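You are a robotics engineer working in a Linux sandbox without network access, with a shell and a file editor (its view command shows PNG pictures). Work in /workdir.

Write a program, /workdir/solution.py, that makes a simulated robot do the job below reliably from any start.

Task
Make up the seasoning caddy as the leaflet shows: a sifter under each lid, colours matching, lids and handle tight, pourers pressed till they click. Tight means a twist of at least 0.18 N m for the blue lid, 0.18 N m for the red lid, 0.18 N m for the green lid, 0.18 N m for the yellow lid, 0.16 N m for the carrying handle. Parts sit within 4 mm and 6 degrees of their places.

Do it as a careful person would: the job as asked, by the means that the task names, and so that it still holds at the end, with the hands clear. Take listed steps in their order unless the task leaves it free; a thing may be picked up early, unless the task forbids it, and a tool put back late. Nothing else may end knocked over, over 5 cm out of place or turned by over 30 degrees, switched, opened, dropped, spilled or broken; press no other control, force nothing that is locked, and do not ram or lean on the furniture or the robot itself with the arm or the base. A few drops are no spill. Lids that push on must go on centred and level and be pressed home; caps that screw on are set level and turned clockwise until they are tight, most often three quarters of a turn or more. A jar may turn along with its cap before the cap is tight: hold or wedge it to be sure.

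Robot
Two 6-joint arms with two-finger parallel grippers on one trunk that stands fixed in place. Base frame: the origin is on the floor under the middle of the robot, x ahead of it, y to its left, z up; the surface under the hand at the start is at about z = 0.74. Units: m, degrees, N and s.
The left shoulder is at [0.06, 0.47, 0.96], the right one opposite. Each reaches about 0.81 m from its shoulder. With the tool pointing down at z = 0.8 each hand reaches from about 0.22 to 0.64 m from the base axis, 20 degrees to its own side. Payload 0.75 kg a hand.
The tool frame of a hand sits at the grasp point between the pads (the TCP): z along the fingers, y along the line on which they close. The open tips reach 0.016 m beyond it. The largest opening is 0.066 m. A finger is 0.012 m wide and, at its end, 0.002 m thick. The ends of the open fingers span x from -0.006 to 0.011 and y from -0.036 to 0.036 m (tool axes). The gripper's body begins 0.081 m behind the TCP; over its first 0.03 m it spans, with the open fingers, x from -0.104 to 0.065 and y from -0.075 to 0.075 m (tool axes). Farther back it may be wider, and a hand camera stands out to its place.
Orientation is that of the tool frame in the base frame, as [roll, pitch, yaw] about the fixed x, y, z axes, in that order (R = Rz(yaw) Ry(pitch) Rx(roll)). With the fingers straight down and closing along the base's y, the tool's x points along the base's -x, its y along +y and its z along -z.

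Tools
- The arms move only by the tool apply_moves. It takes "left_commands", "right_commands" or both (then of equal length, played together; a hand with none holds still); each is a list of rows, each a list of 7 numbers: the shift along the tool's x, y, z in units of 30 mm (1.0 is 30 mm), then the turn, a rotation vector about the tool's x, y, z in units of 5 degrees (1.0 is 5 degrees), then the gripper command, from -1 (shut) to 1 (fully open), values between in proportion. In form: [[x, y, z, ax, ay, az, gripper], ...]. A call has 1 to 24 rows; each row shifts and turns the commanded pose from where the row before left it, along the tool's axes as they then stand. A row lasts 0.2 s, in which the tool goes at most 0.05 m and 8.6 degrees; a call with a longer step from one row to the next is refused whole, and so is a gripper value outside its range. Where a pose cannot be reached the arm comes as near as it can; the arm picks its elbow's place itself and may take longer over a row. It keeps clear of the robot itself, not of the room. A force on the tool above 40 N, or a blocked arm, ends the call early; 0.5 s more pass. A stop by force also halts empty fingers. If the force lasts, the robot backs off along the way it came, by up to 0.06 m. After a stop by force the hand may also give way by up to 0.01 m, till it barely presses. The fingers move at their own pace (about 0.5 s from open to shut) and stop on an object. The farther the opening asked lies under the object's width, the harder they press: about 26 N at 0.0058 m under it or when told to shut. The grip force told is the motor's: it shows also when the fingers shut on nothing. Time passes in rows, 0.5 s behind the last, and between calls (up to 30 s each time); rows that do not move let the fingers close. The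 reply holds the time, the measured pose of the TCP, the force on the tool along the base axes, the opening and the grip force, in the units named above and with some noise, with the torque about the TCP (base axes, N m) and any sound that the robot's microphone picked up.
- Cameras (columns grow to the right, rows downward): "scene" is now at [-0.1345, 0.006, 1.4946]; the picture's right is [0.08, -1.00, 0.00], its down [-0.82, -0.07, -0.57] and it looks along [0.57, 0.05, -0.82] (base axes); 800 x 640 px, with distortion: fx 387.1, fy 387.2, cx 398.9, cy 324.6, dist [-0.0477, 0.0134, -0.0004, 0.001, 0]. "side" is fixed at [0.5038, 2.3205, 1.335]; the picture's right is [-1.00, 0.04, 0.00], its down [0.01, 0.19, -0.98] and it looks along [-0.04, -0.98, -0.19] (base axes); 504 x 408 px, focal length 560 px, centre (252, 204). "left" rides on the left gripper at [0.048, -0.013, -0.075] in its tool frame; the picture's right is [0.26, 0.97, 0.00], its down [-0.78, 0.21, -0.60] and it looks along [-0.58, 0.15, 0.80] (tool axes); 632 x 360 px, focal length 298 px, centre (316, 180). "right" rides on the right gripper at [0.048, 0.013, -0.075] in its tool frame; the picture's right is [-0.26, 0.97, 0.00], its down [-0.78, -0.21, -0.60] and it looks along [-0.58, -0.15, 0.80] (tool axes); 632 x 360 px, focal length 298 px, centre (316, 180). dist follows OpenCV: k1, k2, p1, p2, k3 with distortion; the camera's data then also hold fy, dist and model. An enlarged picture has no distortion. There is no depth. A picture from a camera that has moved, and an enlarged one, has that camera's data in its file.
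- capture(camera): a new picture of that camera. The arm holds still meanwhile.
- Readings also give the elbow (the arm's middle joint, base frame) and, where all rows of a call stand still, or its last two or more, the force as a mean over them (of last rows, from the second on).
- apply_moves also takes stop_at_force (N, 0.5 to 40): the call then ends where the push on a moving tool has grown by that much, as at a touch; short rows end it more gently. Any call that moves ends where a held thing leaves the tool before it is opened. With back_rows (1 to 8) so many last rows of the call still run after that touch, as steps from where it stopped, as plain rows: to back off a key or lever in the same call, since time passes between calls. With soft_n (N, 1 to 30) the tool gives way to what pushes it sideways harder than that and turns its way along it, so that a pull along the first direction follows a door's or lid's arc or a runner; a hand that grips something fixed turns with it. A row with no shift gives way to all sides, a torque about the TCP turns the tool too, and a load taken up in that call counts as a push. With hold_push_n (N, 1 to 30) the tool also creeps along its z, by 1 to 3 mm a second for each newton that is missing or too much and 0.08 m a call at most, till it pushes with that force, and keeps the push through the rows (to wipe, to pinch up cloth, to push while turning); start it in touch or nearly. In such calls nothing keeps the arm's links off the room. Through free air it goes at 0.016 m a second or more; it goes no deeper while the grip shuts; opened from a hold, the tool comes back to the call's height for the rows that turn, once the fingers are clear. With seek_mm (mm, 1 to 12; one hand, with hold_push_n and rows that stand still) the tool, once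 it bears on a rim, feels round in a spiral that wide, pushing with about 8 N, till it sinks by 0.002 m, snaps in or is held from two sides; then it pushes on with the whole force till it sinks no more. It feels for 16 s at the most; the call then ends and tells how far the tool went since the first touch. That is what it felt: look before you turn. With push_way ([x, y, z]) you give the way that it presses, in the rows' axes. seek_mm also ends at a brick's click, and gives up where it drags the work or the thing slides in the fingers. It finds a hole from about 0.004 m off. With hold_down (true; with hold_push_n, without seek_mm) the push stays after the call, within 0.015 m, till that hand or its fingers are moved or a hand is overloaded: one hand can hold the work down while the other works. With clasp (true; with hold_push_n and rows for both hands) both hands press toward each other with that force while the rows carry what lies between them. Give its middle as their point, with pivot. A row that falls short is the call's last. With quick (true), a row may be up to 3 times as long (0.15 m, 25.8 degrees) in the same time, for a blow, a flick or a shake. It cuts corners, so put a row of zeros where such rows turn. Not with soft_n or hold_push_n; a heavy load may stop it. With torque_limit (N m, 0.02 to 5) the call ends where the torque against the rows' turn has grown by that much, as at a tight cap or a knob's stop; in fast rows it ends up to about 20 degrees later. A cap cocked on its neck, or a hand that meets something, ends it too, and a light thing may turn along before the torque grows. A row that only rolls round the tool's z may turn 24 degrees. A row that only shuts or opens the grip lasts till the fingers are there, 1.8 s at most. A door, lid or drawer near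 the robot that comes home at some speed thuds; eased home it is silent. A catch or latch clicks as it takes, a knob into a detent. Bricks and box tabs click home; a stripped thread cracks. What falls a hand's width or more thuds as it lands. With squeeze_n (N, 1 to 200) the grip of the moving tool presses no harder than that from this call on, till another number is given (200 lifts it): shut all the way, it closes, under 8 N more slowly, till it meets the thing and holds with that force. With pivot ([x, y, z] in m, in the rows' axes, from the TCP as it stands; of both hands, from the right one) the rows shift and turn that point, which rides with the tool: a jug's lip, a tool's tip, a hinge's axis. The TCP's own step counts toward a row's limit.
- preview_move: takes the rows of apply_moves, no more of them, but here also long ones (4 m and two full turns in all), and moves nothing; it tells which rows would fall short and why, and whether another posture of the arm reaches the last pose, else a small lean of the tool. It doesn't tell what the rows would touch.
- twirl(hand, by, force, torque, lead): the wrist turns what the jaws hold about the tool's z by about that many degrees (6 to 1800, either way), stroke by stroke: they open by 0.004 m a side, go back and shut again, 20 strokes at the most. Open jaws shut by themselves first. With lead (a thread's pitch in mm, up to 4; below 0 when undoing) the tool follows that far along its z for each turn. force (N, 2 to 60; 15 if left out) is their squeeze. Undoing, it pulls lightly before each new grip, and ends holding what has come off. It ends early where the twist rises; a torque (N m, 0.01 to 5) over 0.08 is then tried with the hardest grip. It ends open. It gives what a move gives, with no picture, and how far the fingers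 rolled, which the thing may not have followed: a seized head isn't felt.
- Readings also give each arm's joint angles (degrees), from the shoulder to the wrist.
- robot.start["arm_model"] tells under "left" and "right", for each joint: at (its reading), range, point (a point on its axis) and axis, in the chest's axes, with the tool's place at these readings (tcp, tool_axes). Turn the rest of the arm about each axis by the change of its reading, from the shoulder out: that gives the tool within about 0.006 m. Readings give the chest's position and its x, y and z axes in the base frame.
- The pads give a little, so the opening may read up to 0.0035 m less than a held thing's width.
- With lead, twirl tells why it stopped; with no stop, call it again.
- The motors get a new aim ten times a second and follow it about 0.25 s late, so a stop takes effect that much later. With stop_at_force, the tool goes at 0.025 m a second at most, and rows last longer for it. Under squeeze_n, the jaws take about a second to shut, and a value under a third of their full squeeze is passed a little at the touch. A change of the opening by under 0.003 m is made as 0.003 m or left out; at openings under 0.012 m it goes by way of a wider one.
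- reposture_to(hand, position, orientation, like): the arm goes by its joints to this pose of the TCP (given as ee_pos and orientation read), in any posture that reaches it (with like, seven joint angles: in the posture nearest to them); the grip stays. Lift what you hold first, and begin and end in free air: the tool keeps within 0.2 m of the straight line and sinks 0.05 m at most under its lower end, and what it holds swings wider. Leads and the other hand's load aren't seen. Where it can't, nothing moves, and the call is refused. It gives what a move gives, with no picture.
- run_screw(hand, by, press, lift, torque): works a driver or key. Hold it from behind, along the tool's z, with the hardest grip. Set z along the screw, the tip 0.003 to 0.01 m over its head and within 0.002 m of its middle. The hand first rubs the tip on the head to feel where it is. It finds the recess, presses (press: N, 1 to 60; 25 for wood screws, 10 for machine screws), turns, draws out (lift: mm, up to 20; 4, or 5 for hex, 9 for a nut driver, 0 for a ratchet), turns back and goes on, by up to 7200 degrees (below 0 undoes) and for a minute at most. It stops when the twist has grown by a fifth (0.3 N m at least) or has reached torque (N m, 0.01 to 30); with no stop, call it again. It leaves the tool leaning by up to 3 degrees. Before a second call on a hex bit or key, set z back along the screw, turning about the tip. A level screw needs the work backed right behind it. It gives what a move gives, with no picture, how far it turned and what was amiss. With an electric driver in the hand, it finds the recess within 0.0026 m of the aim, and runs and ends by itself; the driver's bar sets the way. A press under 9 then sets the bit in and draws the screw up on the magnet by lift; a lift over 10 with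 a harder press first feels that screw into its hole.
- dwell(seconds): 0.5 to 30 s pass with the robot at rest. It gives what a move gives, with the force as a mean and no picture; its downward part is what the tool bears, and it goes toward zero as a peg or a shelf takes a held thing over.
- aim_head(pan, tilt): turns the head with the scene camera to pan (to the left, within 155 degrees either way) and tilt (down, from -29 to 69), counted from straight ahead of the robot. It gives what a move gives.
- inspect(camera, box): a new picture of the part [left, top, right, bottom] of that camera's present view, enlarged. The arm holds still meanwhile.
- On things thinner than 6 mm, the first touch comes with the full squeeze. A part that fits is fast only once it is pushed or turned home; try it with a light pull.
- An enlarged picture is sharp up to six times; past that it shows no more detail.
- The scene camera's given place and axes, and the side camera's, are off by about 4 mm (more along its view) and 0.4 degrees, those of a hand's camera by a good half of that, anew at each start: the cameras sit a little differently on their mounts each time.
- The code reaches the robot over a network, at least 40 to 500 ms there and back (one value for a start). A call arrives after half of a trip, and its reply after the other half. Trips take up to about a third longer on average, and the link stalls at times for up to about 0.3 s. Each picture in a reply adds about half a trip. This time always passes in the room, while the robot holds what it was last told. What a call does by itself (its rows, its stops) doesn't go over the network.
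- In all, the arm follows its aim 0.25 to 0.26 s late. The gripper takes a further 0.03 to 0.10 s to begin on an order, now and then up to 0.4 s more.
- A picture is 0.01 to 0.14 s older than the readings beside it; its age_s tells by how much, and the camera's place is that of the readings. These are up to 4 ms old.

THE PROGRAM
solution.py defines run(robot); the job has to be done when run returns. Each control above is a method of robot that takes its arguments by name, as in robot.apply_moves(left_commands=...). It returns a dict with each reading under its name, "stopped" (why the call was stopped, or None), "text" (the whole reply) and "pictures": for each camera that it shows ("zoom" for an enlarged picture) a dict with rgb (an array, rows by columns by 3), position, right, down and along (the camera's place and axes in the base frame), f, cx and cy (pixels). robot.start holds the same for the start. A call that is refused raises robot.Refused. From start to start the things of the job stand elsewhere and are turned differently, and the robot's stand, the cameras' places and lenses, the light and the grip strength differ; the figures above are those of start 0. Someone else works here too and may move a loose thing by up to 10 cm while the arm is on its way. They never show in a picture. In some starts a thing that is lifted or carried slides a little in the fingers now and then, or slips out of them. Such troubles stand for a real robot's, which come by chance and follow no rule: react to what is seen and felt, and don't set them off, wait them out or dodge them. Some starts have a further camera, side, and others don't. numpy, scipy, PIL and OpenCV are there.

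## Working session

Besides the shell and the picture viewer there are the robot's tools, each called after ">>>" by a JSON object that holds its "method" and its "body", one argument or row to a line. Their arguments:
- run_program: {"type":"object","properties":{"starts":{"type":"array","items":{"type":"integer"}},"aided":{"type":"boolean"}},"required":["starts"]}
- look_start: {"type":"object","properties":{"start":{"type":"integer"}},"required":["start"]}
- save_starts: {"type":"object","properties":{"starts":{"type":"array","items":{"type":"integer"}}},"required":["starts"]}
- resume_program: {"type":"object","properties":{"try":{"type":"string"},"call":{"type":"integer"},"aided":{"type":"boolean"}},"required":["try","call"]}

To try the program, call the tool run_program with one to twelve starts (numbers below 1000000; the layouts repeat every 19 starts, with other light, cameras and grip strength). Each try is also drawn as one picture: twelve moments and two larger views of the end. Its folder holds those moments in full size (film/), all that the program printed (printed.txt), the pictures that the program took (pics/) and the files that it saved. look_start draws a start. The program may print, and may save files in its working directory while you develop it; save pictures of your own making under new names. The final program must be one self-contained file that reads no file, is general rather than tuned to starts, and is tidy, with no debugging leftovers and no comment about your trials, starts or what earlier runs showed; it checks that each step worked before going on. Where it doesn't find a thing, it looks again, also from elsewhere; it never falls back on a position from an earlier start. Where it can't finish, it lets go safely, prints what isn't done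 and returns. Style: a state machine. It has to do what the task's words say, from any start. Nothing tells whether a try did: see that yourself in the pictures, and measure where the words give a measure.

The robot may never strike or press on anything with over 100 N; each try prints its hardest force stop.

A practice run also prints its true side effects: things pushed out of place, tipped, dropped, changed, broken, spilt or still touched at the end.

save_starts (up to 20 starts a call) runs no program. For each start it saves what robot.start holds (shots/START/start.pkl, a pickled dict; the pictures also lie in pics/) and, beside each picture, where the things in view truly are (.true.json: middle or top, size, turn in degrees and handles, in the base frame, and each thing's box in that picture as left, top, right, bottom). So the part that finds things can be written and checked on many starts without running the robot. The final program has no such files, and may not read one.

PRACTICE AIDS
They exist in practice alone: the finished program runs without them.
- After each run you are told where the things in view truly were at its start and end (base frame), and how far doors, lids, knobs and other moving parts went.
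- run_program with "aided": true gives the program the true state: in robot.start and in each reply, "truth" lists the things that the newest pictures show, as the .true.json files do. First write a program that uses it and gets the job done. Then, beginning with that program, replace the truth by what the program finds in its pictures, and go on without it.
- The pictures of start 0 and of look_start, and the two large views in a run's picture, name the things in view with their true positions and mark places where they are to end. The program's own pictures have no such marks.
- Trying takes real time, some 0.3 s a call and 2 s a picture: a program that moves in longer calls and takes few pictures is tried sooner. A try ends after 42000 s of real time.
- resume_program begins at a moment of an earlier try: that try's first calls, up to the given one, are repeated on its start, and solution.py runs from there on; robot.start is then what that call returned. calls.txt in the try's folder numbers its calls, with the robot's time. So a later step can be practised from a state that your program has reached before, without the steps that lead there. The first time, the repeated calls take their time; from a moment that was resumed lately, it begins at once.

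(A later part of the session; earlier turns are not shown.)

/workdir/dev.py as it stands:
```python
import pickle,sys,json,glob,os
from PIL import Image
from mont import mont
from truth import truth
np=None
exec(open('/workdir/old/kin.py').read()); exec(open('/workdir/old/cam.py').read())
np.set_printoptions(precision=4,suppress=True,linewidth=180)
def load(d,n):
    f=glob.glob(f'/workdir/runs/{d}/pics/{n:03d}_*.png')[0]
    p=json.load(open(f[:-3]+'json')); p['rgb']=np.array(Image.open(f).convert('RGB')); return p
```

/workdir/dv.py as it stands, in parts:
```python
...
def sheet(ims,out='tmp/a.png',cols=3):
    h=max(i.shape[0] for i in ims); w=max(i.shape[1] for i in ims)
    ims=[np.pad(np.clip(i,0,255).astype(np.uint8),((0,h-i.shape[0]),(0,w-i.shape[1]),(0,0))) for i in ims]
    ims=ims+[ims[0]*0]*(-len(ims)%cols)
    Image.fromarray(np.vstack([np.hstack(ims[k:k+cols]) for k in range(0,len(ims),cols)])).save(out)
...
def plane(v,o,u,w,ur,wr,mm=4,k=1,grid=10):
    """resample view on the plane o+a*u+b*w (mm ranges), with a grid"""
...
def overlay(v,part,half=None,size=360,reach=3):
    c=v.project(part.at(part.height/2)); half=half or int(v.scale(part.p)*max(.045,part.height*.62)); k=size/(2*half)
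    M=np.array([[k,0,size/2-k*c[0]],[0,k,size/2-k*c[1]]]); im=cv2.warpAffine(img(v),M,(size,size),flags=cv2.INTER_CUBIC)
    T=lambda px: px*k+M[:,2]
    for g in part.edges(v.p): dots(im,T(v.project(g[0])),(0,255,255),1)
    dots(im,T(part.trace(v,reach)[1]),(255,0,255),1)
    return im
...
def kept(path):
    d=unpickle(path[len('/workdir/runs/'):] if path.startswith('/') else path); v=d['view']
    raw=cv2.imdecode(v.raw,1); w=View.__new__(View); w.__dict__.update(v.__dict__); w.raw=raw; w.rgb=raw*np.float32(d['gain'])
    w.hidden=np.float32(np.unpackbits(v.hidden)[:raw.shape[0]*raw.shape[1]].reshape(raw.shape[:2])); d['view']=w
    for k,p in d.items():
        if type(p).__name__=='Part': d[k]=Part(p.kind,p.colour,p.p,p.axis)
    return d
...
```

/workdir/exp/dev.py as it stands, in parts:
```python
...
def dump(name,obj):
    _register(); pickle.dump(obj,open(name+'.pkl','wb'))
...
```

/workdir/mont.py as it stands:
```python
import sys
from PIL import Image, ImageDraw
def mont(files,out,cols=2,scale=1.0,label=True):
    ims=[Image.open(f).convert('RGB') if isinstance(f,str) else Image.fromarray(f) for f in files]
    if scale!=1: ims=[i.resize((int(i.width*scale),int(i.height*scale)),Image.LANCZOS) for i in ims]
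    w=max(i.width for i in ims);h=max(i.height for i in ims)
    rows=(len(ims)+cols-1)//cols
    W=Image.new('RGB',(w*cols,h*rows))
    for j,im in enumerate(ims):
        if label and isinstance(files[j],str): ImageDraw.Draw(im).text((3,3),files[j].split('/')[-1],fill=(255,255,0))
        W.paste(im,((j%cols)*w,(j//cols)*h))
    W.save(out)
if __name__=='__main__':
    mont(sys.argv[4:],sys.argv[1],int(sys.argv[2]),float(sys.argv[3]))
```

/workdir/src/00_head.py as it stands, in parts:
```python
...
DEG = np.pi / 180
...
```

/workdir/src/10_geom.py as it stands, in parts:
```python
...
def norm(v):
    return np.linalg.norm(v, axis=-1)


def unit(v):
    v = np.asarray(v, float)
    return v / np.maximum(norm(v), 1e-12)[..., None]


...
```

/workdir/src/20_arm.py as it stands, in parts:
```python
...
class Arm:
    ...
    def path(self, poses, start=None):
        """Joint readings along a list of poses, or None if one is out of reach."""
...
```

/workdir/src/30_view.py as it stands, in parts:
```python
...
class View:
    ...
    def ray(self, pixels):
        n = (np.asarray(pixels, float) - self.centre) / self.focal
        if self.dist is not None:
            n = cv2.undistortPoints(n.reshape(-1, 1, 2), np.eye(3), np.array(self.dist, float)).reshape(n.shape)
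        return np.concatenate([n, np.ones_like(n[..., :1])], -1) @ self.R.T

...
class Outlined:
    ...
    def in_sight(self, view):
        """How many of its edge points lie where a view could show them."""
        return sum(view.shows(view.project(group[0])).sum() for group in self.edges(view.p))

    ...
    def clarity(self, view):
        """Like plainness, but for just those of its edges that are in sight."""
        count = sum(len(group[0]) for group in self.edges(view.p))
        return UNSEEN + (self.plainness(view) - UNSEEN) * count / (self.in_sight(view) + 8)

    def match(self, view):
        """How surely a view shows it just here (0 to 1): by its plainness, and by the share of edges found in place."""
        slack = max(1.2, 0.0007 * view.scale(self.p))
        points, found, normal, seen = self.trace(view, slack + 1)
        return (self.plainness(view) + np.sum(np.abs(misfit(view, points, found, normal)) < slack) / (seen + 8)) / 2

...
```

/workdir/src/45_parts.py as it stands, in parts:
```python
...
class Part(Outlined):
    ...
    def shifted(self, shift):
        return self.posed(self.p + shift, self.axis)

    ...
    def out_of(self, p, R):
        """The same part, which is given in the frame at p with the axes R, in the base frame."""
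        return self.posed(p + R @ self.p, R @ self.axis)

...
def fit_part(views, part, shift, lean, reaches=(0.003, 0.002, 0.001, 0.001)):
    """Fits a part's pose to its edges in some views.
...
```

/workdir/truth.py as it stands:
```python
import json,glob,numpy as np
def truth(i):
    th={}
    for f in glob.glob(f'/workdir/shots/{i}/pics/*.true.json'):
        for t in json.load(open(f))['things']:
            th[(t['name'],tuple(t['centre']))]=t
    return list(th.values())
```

View /workdir/tmp/a.png

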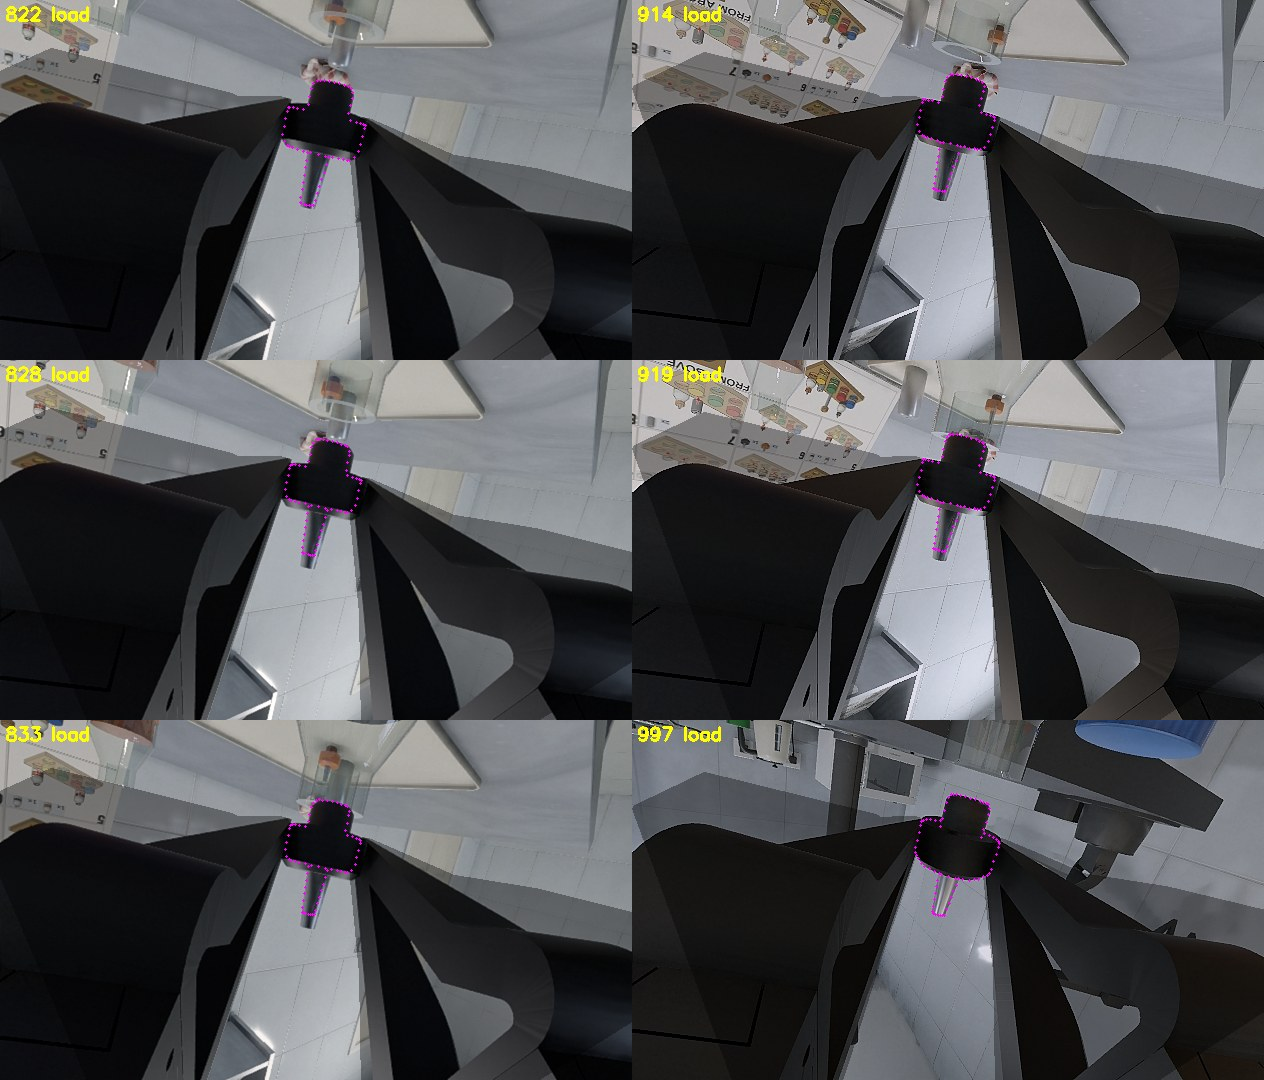

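```bash
cd /workdir && cat src/30_view.py; cat dv.py
```

```text
# ---------------------------------------------------------------- pictures

class View:
    """A picture with its camera's place p and axes R (right, down, along)."""

    def __init__(self, picture, pose=None, gain=(1, 1, 1)):
        self.raw = np.asarray(picture["rgb"])
        self.rgb = self.raw.astype(np.float32) * np.float32(gain)
        self.size = np.array(self.raw.shape[1::-1])
        self.focal = np.array([picture["f"], picture.get("fy", picture["f"])], float)
        self.centre = np.array([picture["cx"], picture["cy"]], float) - 0.5
        self.dist = picture.get("dist")
        u, _, vt = np.linalg.svd(np.array([picture["right"], picture["down"], picture["along"]], float).T)
        self.p, self.R = pose or (np.array(picture["position"], float), u @ vt)
        self.hidden = np.zeros(self.raw.shape[:2], np.float32)

    def moved(self, x, about):
        """The same picture, its camera turned by x[:3] about a point and shifted by x[3:]."""
        view, turn = copy.copy(self), rot(x[:3])
        view.p, view.R = about + turn @ (self.p - about) + x[3:], turn @ self.R
        return view

    def project(self, points):
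        d = (np.asarray(points, float) - self.p) @ self.R
        n = d[..., :2] / np.maximum(d[..., 2:], 1e-3)
        if self.dist is not None:
            k1, k2, p1, p2, k3 = self.dist
            x, y = n[..., 0], n[..., 1]
            r2 = np.minimum(x * x + y * y, 4.0)
            g = 1 + r2 * (k1 + r2 * (k2 + r2 * k3))
            n = np.stack([x * g + 2 * p1 * x * y + p2 * (r2 + 2 * x * x),
                          y * g + 2 * p2 * x * y + p1 * (r2 + 2 * y * y)], -1)
        return n * self.focal + self.centre

    def ray(self, pixels):
        n = (np.asarray(pixels, float) - self.centre) / self.focal
        if self.dist is not None:
            n = cv2.undistortPoints(n.reshape(-1, 1, 2), np.eye(3), np.array(self.dist, float)).reshape(n.shape)
        return np.concatenate([n, np.ones_like(n[..., :1])], -1) @ self.R.T

    def on_level(self, pixels, z):
        """The points at height z that these pixels show."""
        d = self.ray(pixels)
        return self.p + d * ((z - self.p[2]) / d[..., 2])[..., None]

    def scale(self, point):
        """Pixels to the metre at this point."""
        return self.focal[0] / max((point - self.p) @ self.R[:, 2], 0.02)

    def shows(self, pixels, margin=2):
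        inside = np.all((pixels > margin) & (pixels < self.size - 1 - margin), -1)
        return inside & (sample(self.hidden, pixels) < 0.01)

    def without(self, parts):
        """The same view with these parts, and what lies behind them, marked as unseen."""
        view = copy.copy(self)
        view.hidden = self.hidden.copy()
        for part in parts:
            part.hide_in(view)
        return view

    def hide(self, points, grow=0):
        """Marks what lies behind the convex hull of these points as unseen."""
        points = points[(points - self.p) @ self.R[:, 2] > 0.01]
        if len(points) < 3:
            return
        pixels = np.clip(self.project(points), -5000, 5000).astype(np.int32)
        hull = cv2.convexHull(pixels)
        cv2.fillConvexPoly(self.hidden, hull, 1.0)
        if grow:
            cv2.polylines(self.hidden, [hull], True, 1.0, 2 * int(grow) + 1)


def sample(image, pixels):
    """The image's values at these pixels, interpolated."""
    pixels = np.asarray(pixels, np.float32)
    shape = pixels.shape[:-1]
    count = int(np.prod(shape))
    flat = np.zeros((-(-max(count, 1) // 1024) * 1024, 2), np.float32)
    flat[:count] = pixels.reshape(-1, 2)
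    out = cv2.remap(image, flat.reshape(-1, 1024, 2), None, cv2.INTER_LINEAR, borderMode=cv2.BORDER_REPLICATE)
    return out.reshape(len(flat), -1)[:count].reshape(shape + image.shape[2:])


def blur(image, sigma):
    return cv2.GaussianBlur(image, (0, 0), sigma)


def chroma(rgb):
    """Colour apart from brightness: red against green, and yellow against blue."""
    r, g, b = np.moveaxis(np.asarray(rgb, np.float32), -1, 0)
    total = r + g + b + 30
    return np.stack([(r - g) / total, (0.5 * (r + g) - b) / total], -1)


def level_grid(low, high, z, cell):
    """Points of a level rectangle, x down its rows and y along them."""
    x, y = np.meshgrid(np.arange(low[0], high[0], cell), np.arange(low[1], high[1], cell), indexing="ij")
    return np.stack([x, y, np.full_like(x, z)], -1)


def edge_normals(view, points, inward, along):
    """Unit steps in the picture across edges that run along `along`, to the side of inward."""
    start = view.project(points)
    normal = unit(view.project(points + 1e-4 * along) - start)[:, ::-1] * [1, -1]
    return normal * np.where(np.sum((view.project(points + 1e-4 * inward) - start) * normal, 1) < 0, -1, 1)[:, None]


def trace(view, points, inward, along, reach, colour):
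    """Looks for an edge across each point, within reach pixels.

    The edges run along `along`, and inward points to the side that has this colour.
    Returns the pixels found, the edges' normals, which points found an edge and which were in sight.
    """
    start, normal = view.project(points), edge_normals(view, points, inward, along)
    tangent = normal[:, ::-1] * [1, -1]
    steps = np.arange(-np.ceil(reach) - 3, np.ceil(reach) + 3.01, 0.5)
    grid = start[:, None] + normal[:, None] * steps[:, None]
    colours = sum(sample(view.rgb, grid + k * tangent[:, None]) for k in (-1.5, -0.5, 0.5, 1.5)) / 4
    colours = cv2.GaussianBlur(colours, (7, 1), 1.2, sigmaY=0.01)
    slope = norm(colours[:, 6:-4] - colours[:, 4:-6])
    steps = steps[5:-5]
    score = slope * np.exp(-0.5 * (steps / reach) ** 2) * outline_rating(colour, colours[:, 10:], colours[:, :-10])
    score[:, [0, -1]] = 0
    score[:, 1:-1] *= (slope[:, 1:-1] >= slope[:, 2:]) & (slope[:, 1:-1] >= slope[:, :-2])
    rows, best = np.arange(len(points)), np.clip(score.argmax(1), 1, len(steps) - 2)
    a, b, c = (slope[rows, best + k] for k in (-1, 0, 1))
    shift = np.clip(0.25 * (a - c) / np.minimum(a - 2 * b + c, -1e-6), -0.25, 0.25)
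    found = start + normal * (steps[best] + shift)[:, None]
    seen = view.shows(start) & view.shows(found + 2 * normal) & view.shows(found - 2 * normal)
    return found, normal, seen & (score[rows, best] > 2.5), seen


def misfit(view, points, found, normal):
    """How many pixels each point lies off the edge that was found for it."""
    return np.sum((view.project(points) - found) * normal, 1)


# ---------------------------------------------------------------- colours and outlines

# Each paint with the faintest tint and the leeway in hue, in degrees, that are taken for it.
Paint = namedtuple("Paint", "rgb faintest leeway")
PAINT = {"blue": Paint((55, 95, 170), 0.06, 26), "red": Paint((180, 55, 50), 0.08, 15),
         "green": Paint((70, 135, 75), 0.04, 40), "yellow": Paint((210, 175, 55), 0.09, 13),
         "orange": Paint((200, 110, 45), 0.11, 13), "wood": Paint((160, 125, 75), 0.06, 13)}
BAMBOO = np.array([165.0, 143.0, 111.0])
ROOM_GREY = np.array([112.0, 115.0, 118.0])
# The contrast that is put down for an edge out of sight.
UNSEEN = 0.25


def likeness(rgb, colour):
    """How much these pixels look like a colour, from 0 to 1."""
    tint, light = chroma(rgb), np.mean(rgb, -1)
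    if colour != "bamboo" and colour not in PAINT:
        grey = np.clip((0.1 - norm(tint)) / 0.04, 0, 1)
        return np.float32(grey * np.clip((95 - light) / 30, 0, 1) if colour == "black" else grey)
    own = chroma(BAMBOO if colour == "bamboo" else PAINT[colour].rgb)
    along, across = tint @ unit(own), tint @ unit(own[::-1] * [1, -1])
    if colour == "bamboo":
        # In the shade the wood's tint grows stronger.
        off = along - norm(own)
        return np.float32(np.exp(-0.5 * np.hypot(off / np.where(off > 0, 0.06, 0.04), across / 0.035) ** 3))
    strength = np.clip(along / PAINT[colour].faintest - 1, 0, 1)
    return np.float32(strength * np.exp(-0.5 * (np.arctan2(across, along) / (PAINT[colour].leeway * DEG)) ** 4))


def outline_rating(colour, inner, outer):
    """How well the colours on both sides of an edge suit the outline of a piece of this colour."""
    own = likeness(inner, colour)
    if colour in PAINT:
        return own * (1.15 - likeness(outer, colour))
    if colour == "white":
        return own * (np.min(inner, -1) > np.min(outer, -1))
    if colour == "black":
        return own * (np.mean(inner, -1) < np.mean(outer, -1))
    if colour == "steel":
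        return 0.6 + 0.4 * own
    if colour == "cream":
        yellower = np.clip((chroma(inner) - chroma(outer))[..., 1] / 0.02, 0, 1)
        return own * (yellower + (np.mean(inner, -1) > np.mean(outer, -1))) / 2
    return own


class Outlined:
    """A thing that is made out by its edges.

    Its edges(eye) lists what an eye sees of them, as (points, way into the piece, way along the edge, colour).
    """

    def trace(self, view, reach):
        """Its edge points that a view shows, with the pixels and normals found, and how many were in sight."""
        results, seen = [(np.zeros((0, 3)), np.zeros((0, 2)), np.zeros((0, 2)))], 0
        for points, inward, along, colour in self.edges(view.p):
            found, normal, good, in_sight = trace(view, points, inward, along, reach, colour)
            results.append((points[good], found[good], normal[good]))
            seen += in_sight.sum()
        return (*(np.concatenate(column) for column in zip(*results)), seen)

    def in_sight(self, view):
        """How many of its edge points lie where a view could show them."""
        return sum(view.shows(view.project(group[0])).sum() for group in self.edges(view.p))

    def plainness(self, view):
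        """How plainly a view shows its outline just where it is (0 to 1)."""
        return self.contrast(view, np.zeros((1, 3)), min(0.0015, 2.5 / view.scale(self.p)))[0]

    def clarity(self, view):
        """Like plainness, but for just those of its edges that are in sight."""
        count = sum(len(group[0]) for group in self.edges(view.p))
        return UNSEEN + (self.plainness(view) - UNSEEN) * count / (self.in_sight(view) + 8)

    def match(self, view):
        """How surely a view shows it just here (0 to 1): by its plainness, and by the share of edges found in place."""
        slack = max(1.2, 0.0007 * view.scale(self.p))
        points, found, normal, seen = self.trace(view, slack + 1)
        return (self.plainness(view) + np.sum(np.abs(misfit(view, points, found, normal)) < slack) / (seen + 8)) / 2

    def contrast(self, view, shifts, width, stride=1):
        """How plainly a view shows its outline, this wide, with the thing moved by each of these shifts (0 to 1)."""
        total, count = np.zeros(len(shifts)), 0
        for *group, colour in self.edges(view.p):
            points, inward, along = (column[::stride] for column in group)
            pixels = view.project(points + shifts[:, None])
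            across = max(1.5, width * view.scale(points[0])) * edge_normals(view, points, inward, along)
            inner, outer = (sample(view.rgb, pixels + way * across) for way in (1, -1))
            plain = np.minimum(norm(inner - outer) / 35, 1) * np.minimum(outline_rating(colour, inner, outer), 1)
            total += np.where(view.shows(pixels), plain, UNSEEN).sum(1)
            count += len(points)
        return total / max(count, 1)


def search(view, poses, reach, step, stride=1, plane=np.eye(3)):
    """The best match in a view among these poses of a thing, and its contrast.

    Each pose is shifted within reach along the first two axes of plane.
    """
    reach = np.broadcast_to(reach, 2)
    shifts = level_grid(-reach, reach + 1e-6, 0, step).reshape(-1, 3) @ plane.T
    scores = np.array([pose.contrast(view, shifts, 0.8 * step, stride) for pose in poses])
    k, j = np.unravel_index(scores.argmax(), scores.shape)
    return poses[k].shifted(shifts[j]), scores[k, j]
import pickle,sys,json,glob,os,time
from PIL import Image
from mont import mont
from truth import truth
for _f in sorted(glob.glob('/workdir/src/*.py')): exec(compile(open(_f).read(),_f,'exec'))
np.set_printoptions(precision=4,suppress=True,linewidth=180)
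def load(d,n):
    f=glob.glob(f'/workdir/runs/{d}/pics/{n:03d}_*.png')[0]
    p=json.load(open(f[:-3]+'json')); p['rgb']=np.array(Image.open(f).convert('RGB')); return p
class Fake:
    def __init__(s,start): s.start=start
def start(i): return pickle.load(open(f'/workdir/shots/{i}/start.pkl','rb'))
def dots(im,px,col=(255,0,255),r=0):
    for u in np.asarray(px).reshape(-1,2):
        if np.all(np.abs(u)<5000): cv2.circle(im,(int(round(u[0])),int(round(u[1]))),r,col,-1)
    return im

import types
def unpickle(path):
    m=types.ModuleType('<run_path>'); g=dict(globals())
    for f in ('exp/dev.py',): exec(open('/workdir/'+f).read(),g)
    m.__dict__.update(g); sys.modules['<run_path>']=m
    return pickle.load(open(glob.glob('/workdir/runs/'+path)[0],'rb'))
def sheet(ims,out='tmp/a.png',cols=3):
    h=max(i.shape[0] for i in ims); w=max(i.shape[1] for i in ims)
    ims=[np.pad(np.clip(i,0,255).astype(np.uint8),((0,h-i.shape[0]),(0,w-i.shape[1]),(0,0))) for i in ims]
    ims=ims+[ims[0]*0]*(-len(ims)%cols)
    Image.fromarray(np.vstack([np.hstack(ims[k:k+cols]) for k in range(0,len(ims),cols)])).save(out)
def img(v,k=1): return np.ascontiguousarray(np.clip(v.rgb*k,0,255).astype(np.uint8))
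def plane(v,o,u,w,ur,wr,mm=4,k=1,grid=10):
    """resample view on the plane o+a*u+b*w (mm ranges), with a grid"""
    a=np.arange(ur[0],ur[1],1/mm); b=np.arange(wr[1],wr[0],-1/mm)
    P=o+(a[None,:,None]*u+b[:,None,None]*w)*1e-3
    im=np.ascontiguousarray(np.clip(sample(v.rgb,v.project(P))*k,0,255).astype(np.uint8))
    for x in range(-300,300,grid):
        for y in range(-300,300,grid):
            c=(int(round((x-ur[0])*mm)),int(round((wr[1]-y)*mm))); cv2.circle(im,c,2 if x==0 or y==0 else 1,(255,0,255) if (x%50 and y%50) else (0,255,255),-1)
    return im
def overlay(v,part,half=None,size=360,reach=3):
    c=v.project(part.at(part.height/2)); half=half or int(v.scale(part.p)*max(.045,part.height*.62)); k=size/(2*half)
    M=np.array([[k,0,size/2-k*c[0]],[0,k,size/2-k*c[1]]]); im=cv2.warpAffine(img(v),M,(size,size),flags=cv2.INTER_CUBIC)
    T=lambda px: px*k+M[:,2]
    for g in part.edges(v.p): dots(im,T(v.project(g[0])),(0,255,255),1)
    dots(im,T(part.trace(v,reach)[1]),(255,0,255),1)
    return im
def survey(i): return pickle.load(open(glob.glob(f'/workdir/runs/02[67]_start{19+i}/log.pkl')[0],'rb'))
def views_of(i,true=False):
    """survey views of layout i, corrected on the caddy"""
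    L=survey(i); pic=L['scene']
    v=View(pic,gain=ROOM_GREY/np.median(pic['rgb'].reshape(-1,3),0))
    cad,sc=search_caddy(v,np.array([.47,.07]),0.25,np.arange(0,360,3)*DEG); gain=BAMBOO/cad.colour(v)
    z=View(L['middle'],gain=gain); cad,sh=fit_board(z,cad,(0.008,0.006,0.004,0.002))
    if true:
        t=[t for t in L['truth'] if 'caddy' in t['name']][0]; z0=z; c2=Caddy(*t['centre'][:2],cad.yaw)
        z2,e,sh2=register(z.moved(np.r_[0,0,0,c2.p-cad.p],cad.p),c2); cad=c2
    else: z2,e,sh2=register(z,cad)
    out={}
    for k in ('scene','left','middle','right'):
        out[k]=w=View(L[k],gain=gain); w.p=z2.p; w.R=z2.R
    return out,cad,L['truth'],sh2
def world_of(i):
    d=pickle.load(open('/workdir/tmp/worlds.pkl','rb'))[i]
    w=World(Caddy(*d['caddy'])); w.trays={k:Tray(*s) for k,s in d['trays'].items()}; w.leaflet=Leaflet(*d['leaflet']); w.edge=TableEdge(*d['edge'])
    w.loose=[Part(*p) for p in d['loose']]
    return w,[Hand(Fake(start(i)),n) for n in ('left','right')]
def plot(w,path=(),size=1.6):
    r=Relief(w); im=np.uint8(np.clip((r.grown[0]-.735)*2500,0,255))[:420,150:750][::-1,::-1]
    im=np.ascontiguousarray(cv2.cvtColor(im,cv2.COLOR_GRAY2RGB))
    T=lambda p: np.int32(np.stack([599-((p[...,1]+.9)/.002-150),419-p[...,0]/.002],-1))
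    cv2.polylines(im,[T(np.array([w.edge.at(0,-.6),w.edge.at(0,.6)]))],False,(0,0,255),1)
    for k,c in enumerate(path):
        if k%4==0 or k==len(path)-1: cv2.polylines(im,[T(np.array([c.at(x,y) for x,y in((.15,.075),(-.15,.075),(-.15,-.075),(.15,-.075))]))],True,(255,0,0) if k==len(path)-1 else (0,160,0),1)
    if path: dots(im,T(np.array([path[-1].site(n) for n in SPICES])),(255,255,0),3)
    return im[:340]
def follows(run):
    f=open(glob.glob(f'/workdir/runs/{run}*/follow.pkl')[0],'rb'); L=[]
    while True:
        try: L.append(pickle.load(f))
        except EOFError: return L
def hand_view(run,ck,hand,png):
    """the view of a hand at a checkpoint, from a saved picture"""
    job=unpickle(f'{run}*/ck_{ck}.pkl'); h=[h for h in job.hands if h.name==hand][0]
    f=glob.glob(f'/workdir/runs/{run}*/pics/{png}')[0]; p=json.load(open(f[:-3]+'json')); p['rgb']=np.array(Image.open(f).convert('RGB'))
    v=View(p,h.camera(),h.gain); h.hide_fingers(v); return job,h,v

def kept(path):
    d=unpickle(path[len('/workdir/runs/'):] if path.startswith('/') else path); v=d['view']
    raw=cv2.imdecode(v.raw,1); w=View.__new__(View); w.__dict__.update(v.__dict__); w.raw=raw; w.rgb=raw*np.float32(d['gain'])
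    w.hidden=np.float32(np.unpackbits(v.hidden)[:raw.shape[0]*raw.shape[1]].reshape(raw.shape[:2])); d['view']=w
    for k,p in d.items():
        if type(p).__name__=='Part': d[k]=Part(p.kind,p.colour,p.p,p.axis)
    return d
def picture_at(run,call):
    """the picture file of a call"""
    d=glob.glob(f'/workdir/runs/{run}*')[0]; calls=[int(l.split()[0]) for l in open(d+'/calls.txt') if l.split()[-1] in('capture','inspect')]
    pics=sorted(glob.glob(d+'/pics/*.png'),key=lambda f:int(os.path.basename(f).split('_')[0])); pics=[p for p in pics if int(os.path.basename(p).split('_')[0])>0]
    return dict(zip(calls[::-1],pics[::-1]))[call]
def load_view(run,ck,call,hand):
    """held part at the place checkpoint ck, view at a later call"""
    job=unpickle(f'{run}*/ck_{ck}.pkl'); h=[h for h in job.hands if h.name==hand][0]
    f=picture_at(run,call); p=json.load(open(f[:-3]+'json')); p['rgb']=np.array(Image.open(f).convert('RGB'))
    h.q=[x for x in follows(run) if x['n']<call and x['hand']==hand][-1]['q']
    class R:
        def capture(s,camera): return dict(pictures={camera:p})
    H=Hand.__new__(Hand); H.__dict__.update(h.__dict__); H.robot=R(); H.held=Part(h.held.kind,h.held.colour,h.held.p,h.held.axis)
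    return job,H,H.look()
def hand_views(run,lo=0,hi=1e9):
    """(call, job, hand, view) for each hand picture of a run, with the world of the checkpoint before it"""
    d=glob.glob(f'/workdir/runs/{run}*')[0]; calls=[int(l.split()[0]) for l in open(d+'/calls.txt') if l.split()[-1] in('capture','inspect')]
    pics=sorted(glob.glob(d+'/pics/*.png'),key=lambda f:int(os.path.basename(f).split('_')[0])); pics=[p for p in pics if int(os.path.basename(p).split('_')[0])>0]
    cks=sorted(int(f.split('_')[-1][:-4]) for f in glob.glob(d+'/ck_*.pkl')); F=follows(run); cur=None
    for n,f in sorted(zip(calls[::-1],pics[::-1])):
        name=f.split('_')[-1][:-4]
        if name not in('left','right') or n<cks[0] or not lo<=n<=hi: continue
        ck=max(c for c in cks if c<n)
        if ck!=cur: job=unpickle(f'{run}*/ck_{ck}.pkl'); cur=ck
        h=[h for h in job.hands if h.name==name][0]; p=json.load(open(f[:-3]+'json')); p['rgb']=np.array(Image.open(f).convert('RGB'))
        H=Hand.__new__(Hand); H.__dict__.update(h.__dict__); last=[x for x in F if x['n']<n and x['hand']==name][-1]; H.q=last['q']
        H.robot=types.SimpleNamespace(capture=lambda camera:dict(pictures={camera:p}))
        H.held=h.held and last['held'] and Part(h.held.kind,h.held.colour,h.held.p,h.held.axis); H.width=h.width if H.held else OPEN
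        yield n,fresh(job.world),H,H.look()
def fresh(w):
    P=lambda p:Part(p.kind,p.colour,p.p,p.axis)
    W=World(Caddy(*w.caddy.state)); W.trays={k:Tray(*t.state) for k,t in w.trays.items()}; W.leaflet=Leaflet(*w.leaflet.state); W.edge=TableEdge(*w.edge.state)
    W.loose=[P(p) for p in w.loose]; W.fitted={k:P(p) for k,p in w.fitted.items()}; return W
```

```bash
cd /workdir && cat > t50.py <<'E'
from dv import *
ims=[]
for f in ['046_start51/k_0822_load.pkl','046_start51/k_0824_load.pkl','046_start44/k_0910_load.pkl','046_start44/k_0995_load.pkl']:
    d=kept(f); v=d['view']; p,R=d['pose']; last=d['held'].out_of(p,R); ray=unit(last.middle-v.p)
    print(f,'ray in tool',ray@R,'dist',norm(last.middle-v.p))
    for s in (-3,0,2,4,6,8,10):
        start=last.shifted(ray*s*1e-3)
        side=np.eye(3)-np.outer(ray,ray)
        fit=fit_part([v],start,side*0.0015,R*DEG,(0.002,0.001,0.001))[0]
        per=[]
        for g in fit.edges(v.p):
            class G(Outlined):
                p=fit.p
                def edges(s,eye): return [g]
            per.append('%d/%d %.2f'%(G().in_sight(v),len(g[0]),G().clarity(v)))
        print('  ',s,'clar %.2f match %.2f'%(fit.clarity(v),fit.match(v)),per)
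        if s in(0,8):
            v2=copy.copy(v); v2.rgb=255*(v.rgb/255)**.55*(1-0*v.hidden[...,None]); v2.rgb[...,2]+=40*v.hidden; o=overlay(v2,fit,half=85,size=440); ims.append(o)
sheet(ims,cols=4)
E
python3 t50.py
```

```text
046_start51/k_0822_load.pkl ray in tool [-0.48  0.13  0.87] dist 0.09941317416230275
   -3 clar 0.71 match 0.61 ['35/50 0.47', '21/21 0.72', '13/15 0.66', '17/17 0.71']
   0 clar 0.73 match 0.66 ['38/50 0.51', '21/21 0.75', '13/15 0.65', '17/17 0.73']
   2 clar 0.75 match 0.75 ['41/50 0.56', '21/21 0.68', '14/15 0.68', '17/17 0.76']
   4 clar 0.74 match 0.72 ['44/52 0.58', '21/21 0.67', '14/15 0.63', '19/19 0.78']
   6 clar 0.75 match 0.71 ['44/52 0.59', '21/21 0.70', '14/15 0.61', '19/19 0.78']
   8 clar 0.72 match 0.68 ['44/52 0.56', '21/21 0.69', '14/15 0.57', '19/19 0.78']
   10 clar 0.57 match 0.54 ['45/52 0.40', '21/21 0.69', '14/15 0.62', '19/19 0.46']
046_start51/k_0824_load.pkl ray in tool [-0.49  0.14  0.86] dist 0.09987999169351185
   -3 clar 0.74 match 0.71 ['36/50 0.55', '21/21 0.69', '13/15 0.64', '17/17 0.76']
   0 clar 0.75 match 0.70 ['38/50 0.54', '21/21 0.78', '13/15 0.66', '17/17 0.72']
   2 clar 0.75 match 0.74 ['41/50 0.57', '21/21 0.69', '13/15 0.66', '17/17 0.76']
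   4 clar 0.73 match 0.70 ['42/50 0.55', '21/21 0.69', '14/15 0.63', '17/17 0.76']
   6 clar 0.73 match 0.64 ['44/52 0.55', '21/21 0.71', '14/15 0.61', '19/19 0.75']
   8 clar 0.57 match 0.51 ['43/50 0.37', '21/21 0.70', '14/15 0.67', '17/17 0.43']
   10 clar 0.53 match 0.50 ['43/50 0.32', '21/21 0.70', '14/15 0.68', '17/17 0.36']
046_start44/k_0910_load.pkl ray in tool [-0.46  0.14  0.87] dist 0.09933086660465294
   -3 clar 0.64 match 0.59 ['35/50 0.34', '21/21 0.78', '12/15 0.55', '17/17 0.66']
   0 clar 0.71 match 0.71 ['35/50 0.43', '21/21 0.79', '13/15 0.66', '17/17 0.69']
   2 clar 0.71 match 0.72 ['37/52 0.44', '21/21 0.79', '13/15 0.67', '19/19 0.69']
   4 clar 0.78 match 0.69 ['39/50 0.67', '21/21 0.69', '13/15 0.69', '17/17 0.67']
   6 clar 0.80 match 0.80 ['39/50 0.70', '21/21 0.70', '14/15 0.70', '17/17 0.64']
   8 clar 0.83 match 0.82 ['40/50 0.75', '21/21 0.72', '14/15 0.69', '17/17 0.67']
   10 clar 0.79 match 0.77 ['43/52 0.68', '21/21 0.73', '12/15 0.67', '19/19 0.68']
046_start44/k_0995_load.pkl ray in tool [-0.46  0.14  0.87] dist 0.09986622166420306
   -3 clar 0.73 match 0.72 ['37/54 0.64', '19/19 0.51', '12/13 0.70', '21/21 0.70']
   0 clar 0.83 match 0.78 ['37/54 0.71', '19/19 0.74', '12/13 0.70', '21/21 0.73']
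   2 clar 0.84 match 0.74 ['39/54 0.74', '19/19 0.71', '12/13 0.70', '21/21 0.73']
   4 clar 0.77 match 0.66 ['39/54 0.68', '19/19 0.63', '12/13 0.58', '21/21 0.74']
   6 clar 0.76 match 0.68 ['44/54 0.64', '19/19 0.67', '12/13 0.59', '21/21 0.73']
   8 clar 0.57 match 0.52 ['46/54 0.44', '19/19 0.73', '13/13 0.71', '21/21 0.29']
   10 clar 0.55 match 0.51 ['46/54 0.44', '19/19 0.68', '13/13 0.71', '21/21 0.26']
```

View /workdir/tmp/a.png

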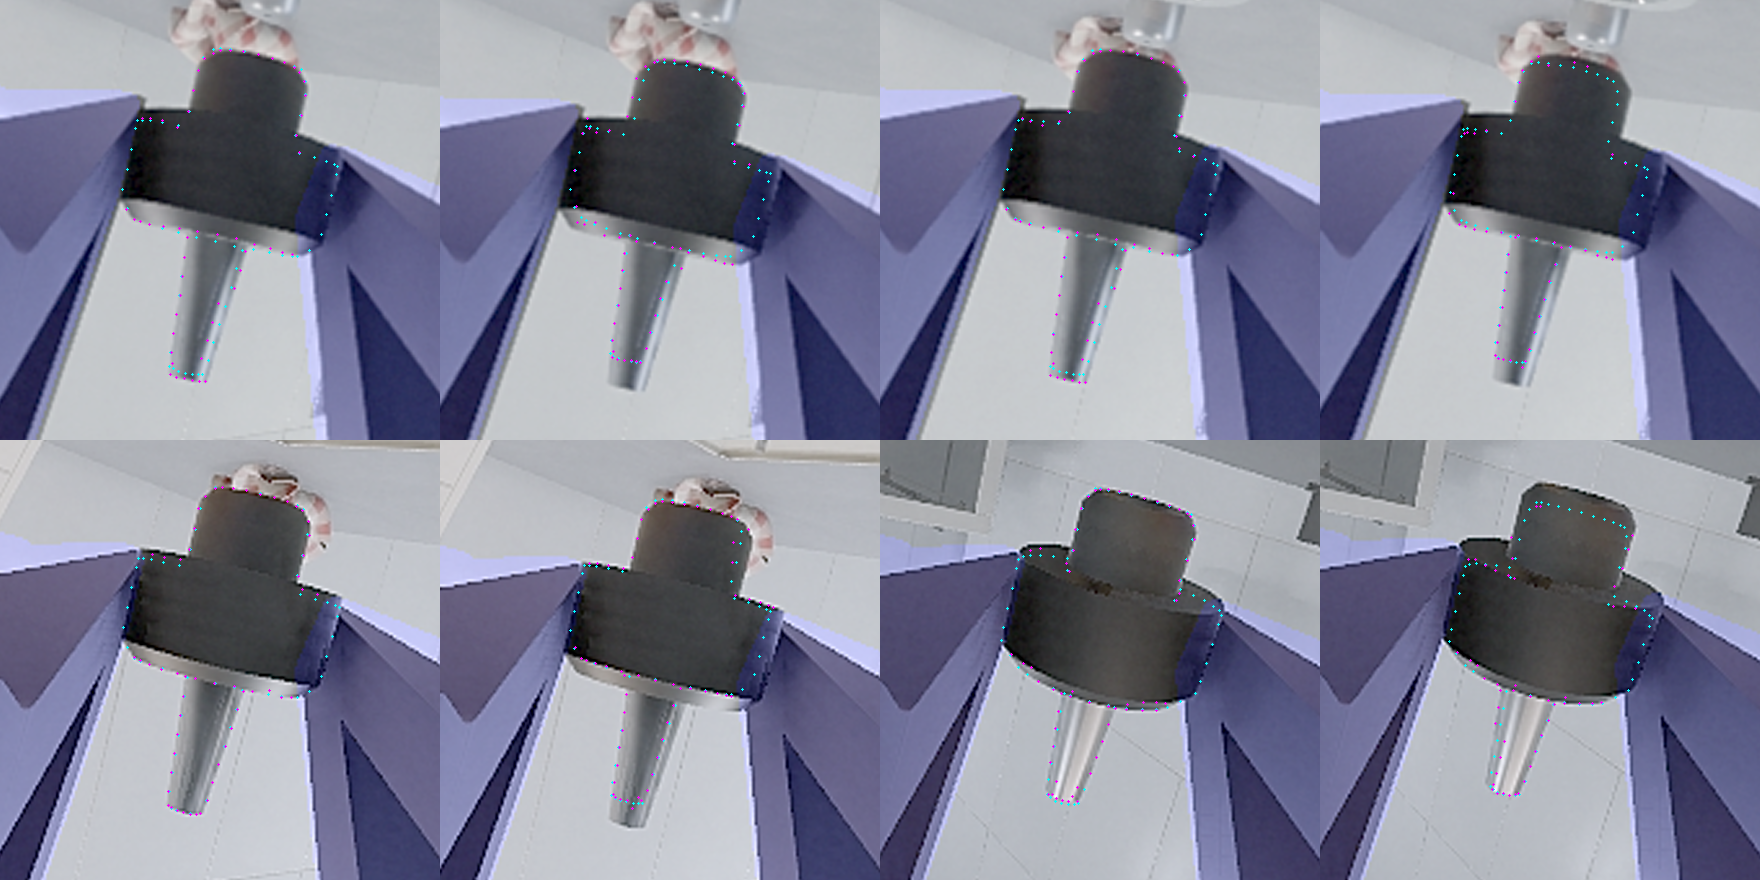

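```bash
cd /workdir && cat > t51.py <<'E'
from dv import *
import re
fs=[]
for f in sorted(glob.glob('runs/0[34]*/k_*_load.pkl')):
    log=f.rsplit('/',1)[0]+'/dev.log'
    fs.append(f)
out=[]
for run in sorted({f.rsplit('/',1)[0] for f in fs}):
    for l in open(run+'/dev.log'):
        m=re.match(r'\[(\d+) .*load (\w+) pourer .*ang (-?\d+)',l)
        if m and os.path.exists(run+'/k_%04d_load.pkl'%int(m[1])): out.append((run[5:]+'/k_%04d_load.pkl'%int(m[1]),m[2],int(m[3])))
pickle.dump(out,open('tmp/pourer_loads.pkl','wb'))
from collections import Counter
for k,n in Counter((o[0].split('/')[0],o[1],o[2]) for o in out).items(): print(k,n,[o[0][-13:-9] for o in out if (o[0].split('/')[0],o[1],o[2])==k][:3])
E
python3 t51.py
```

```text
('045_start50', 'black', 45) 2 ['0848', '0850']
('045_start50', 'orange', 45) 2 ['0895', '0897']
('045_start52', 'black', 45) 2 ['0961', '0963']
('045_start52', 'orange', 75) 2 ['1002', '1004']
('045_start66', 'black', 45) 2 ['0854', '0856']
('045_start66', 'orange', 55) 2 ['0896', '0898']
('046_start44', 'black', 65) 19 ['0910', '0912', '0914']
('046_start44', 'black', 75) 3 ['0995', '0997', '1001']
('046_start44', 'orange', 30) 3 ['1036', '1038', '1042']
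('046_start45', 'black', 55) 3 ['0831', '0833', '0836']
('046_start45', 'orange', 45) 3 ['0871', '0873', '0878']
('046_start51', 'black', 65) 22 ['0822', '0824', '0826']
('046_start51', 'black', 90) 3 ['0921', '0923', '0927']
('046_start51', 'orange', 30) 3 ['0961', '0963', '0966']
('046_start61', 'black', 45) 3 ['0922', '0924', '0928']
('046_start61', 'orange', 30) 3 ['0962', '0964', '0969']
```

```bash
cd /workdir && cat > t52.py <<'E'
from dv import *
ims=[]
for f in ['046_start51/k_0822_load.pkl','046_start44/k_0910_load.pkl','046_start45/k_0831_load.pkl','045_start66/k_0896_load.pkl','045_start52/k_1002_load.pkl']:
    d=kept(f); v=d['view']; p,R=d['pose']; last=d['held'].out_of(p,R); ray=unit(last.middle-v.p)
    side=np.eye(3)-np.outer(ray,ray)
    fit=fit_part([v],last,side*0.0015,R*DEG,(0.002,0.001,0.001))[0]
    u=unit(np.cross(fit.axis,ray)); print(f,'eye height on axis',(v.p-fit.p)@fit.axis, 'w',d['width'])
    v.rgb=255*(v.rgb/255)**.6
    im=plane(v,fit.p,u,fit.axis,(-17,17),(-4,46),mm=12,grid=2)
    ims.append(im)
sheet(ims,cols=5)
E
python3 t52.py
```

```text
046_start51/k_0822_load.pkl eye height on axis 0.015804600535656466 w 0.0244
046_start44/k_0910_load.pkl eye height on axis 0.014645328895912212 w 0.0243
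046_start45/k_0831_load.pkl eye height on axis 0.030878852907675034 w 0.0244
045_start66/k_0896_load.pkl eye height on axis 0.02419490140039517 w 0.0243
045_start52/k_1002_load.pkl eye height on axis -0.004449265615530629 w 0.0243
```

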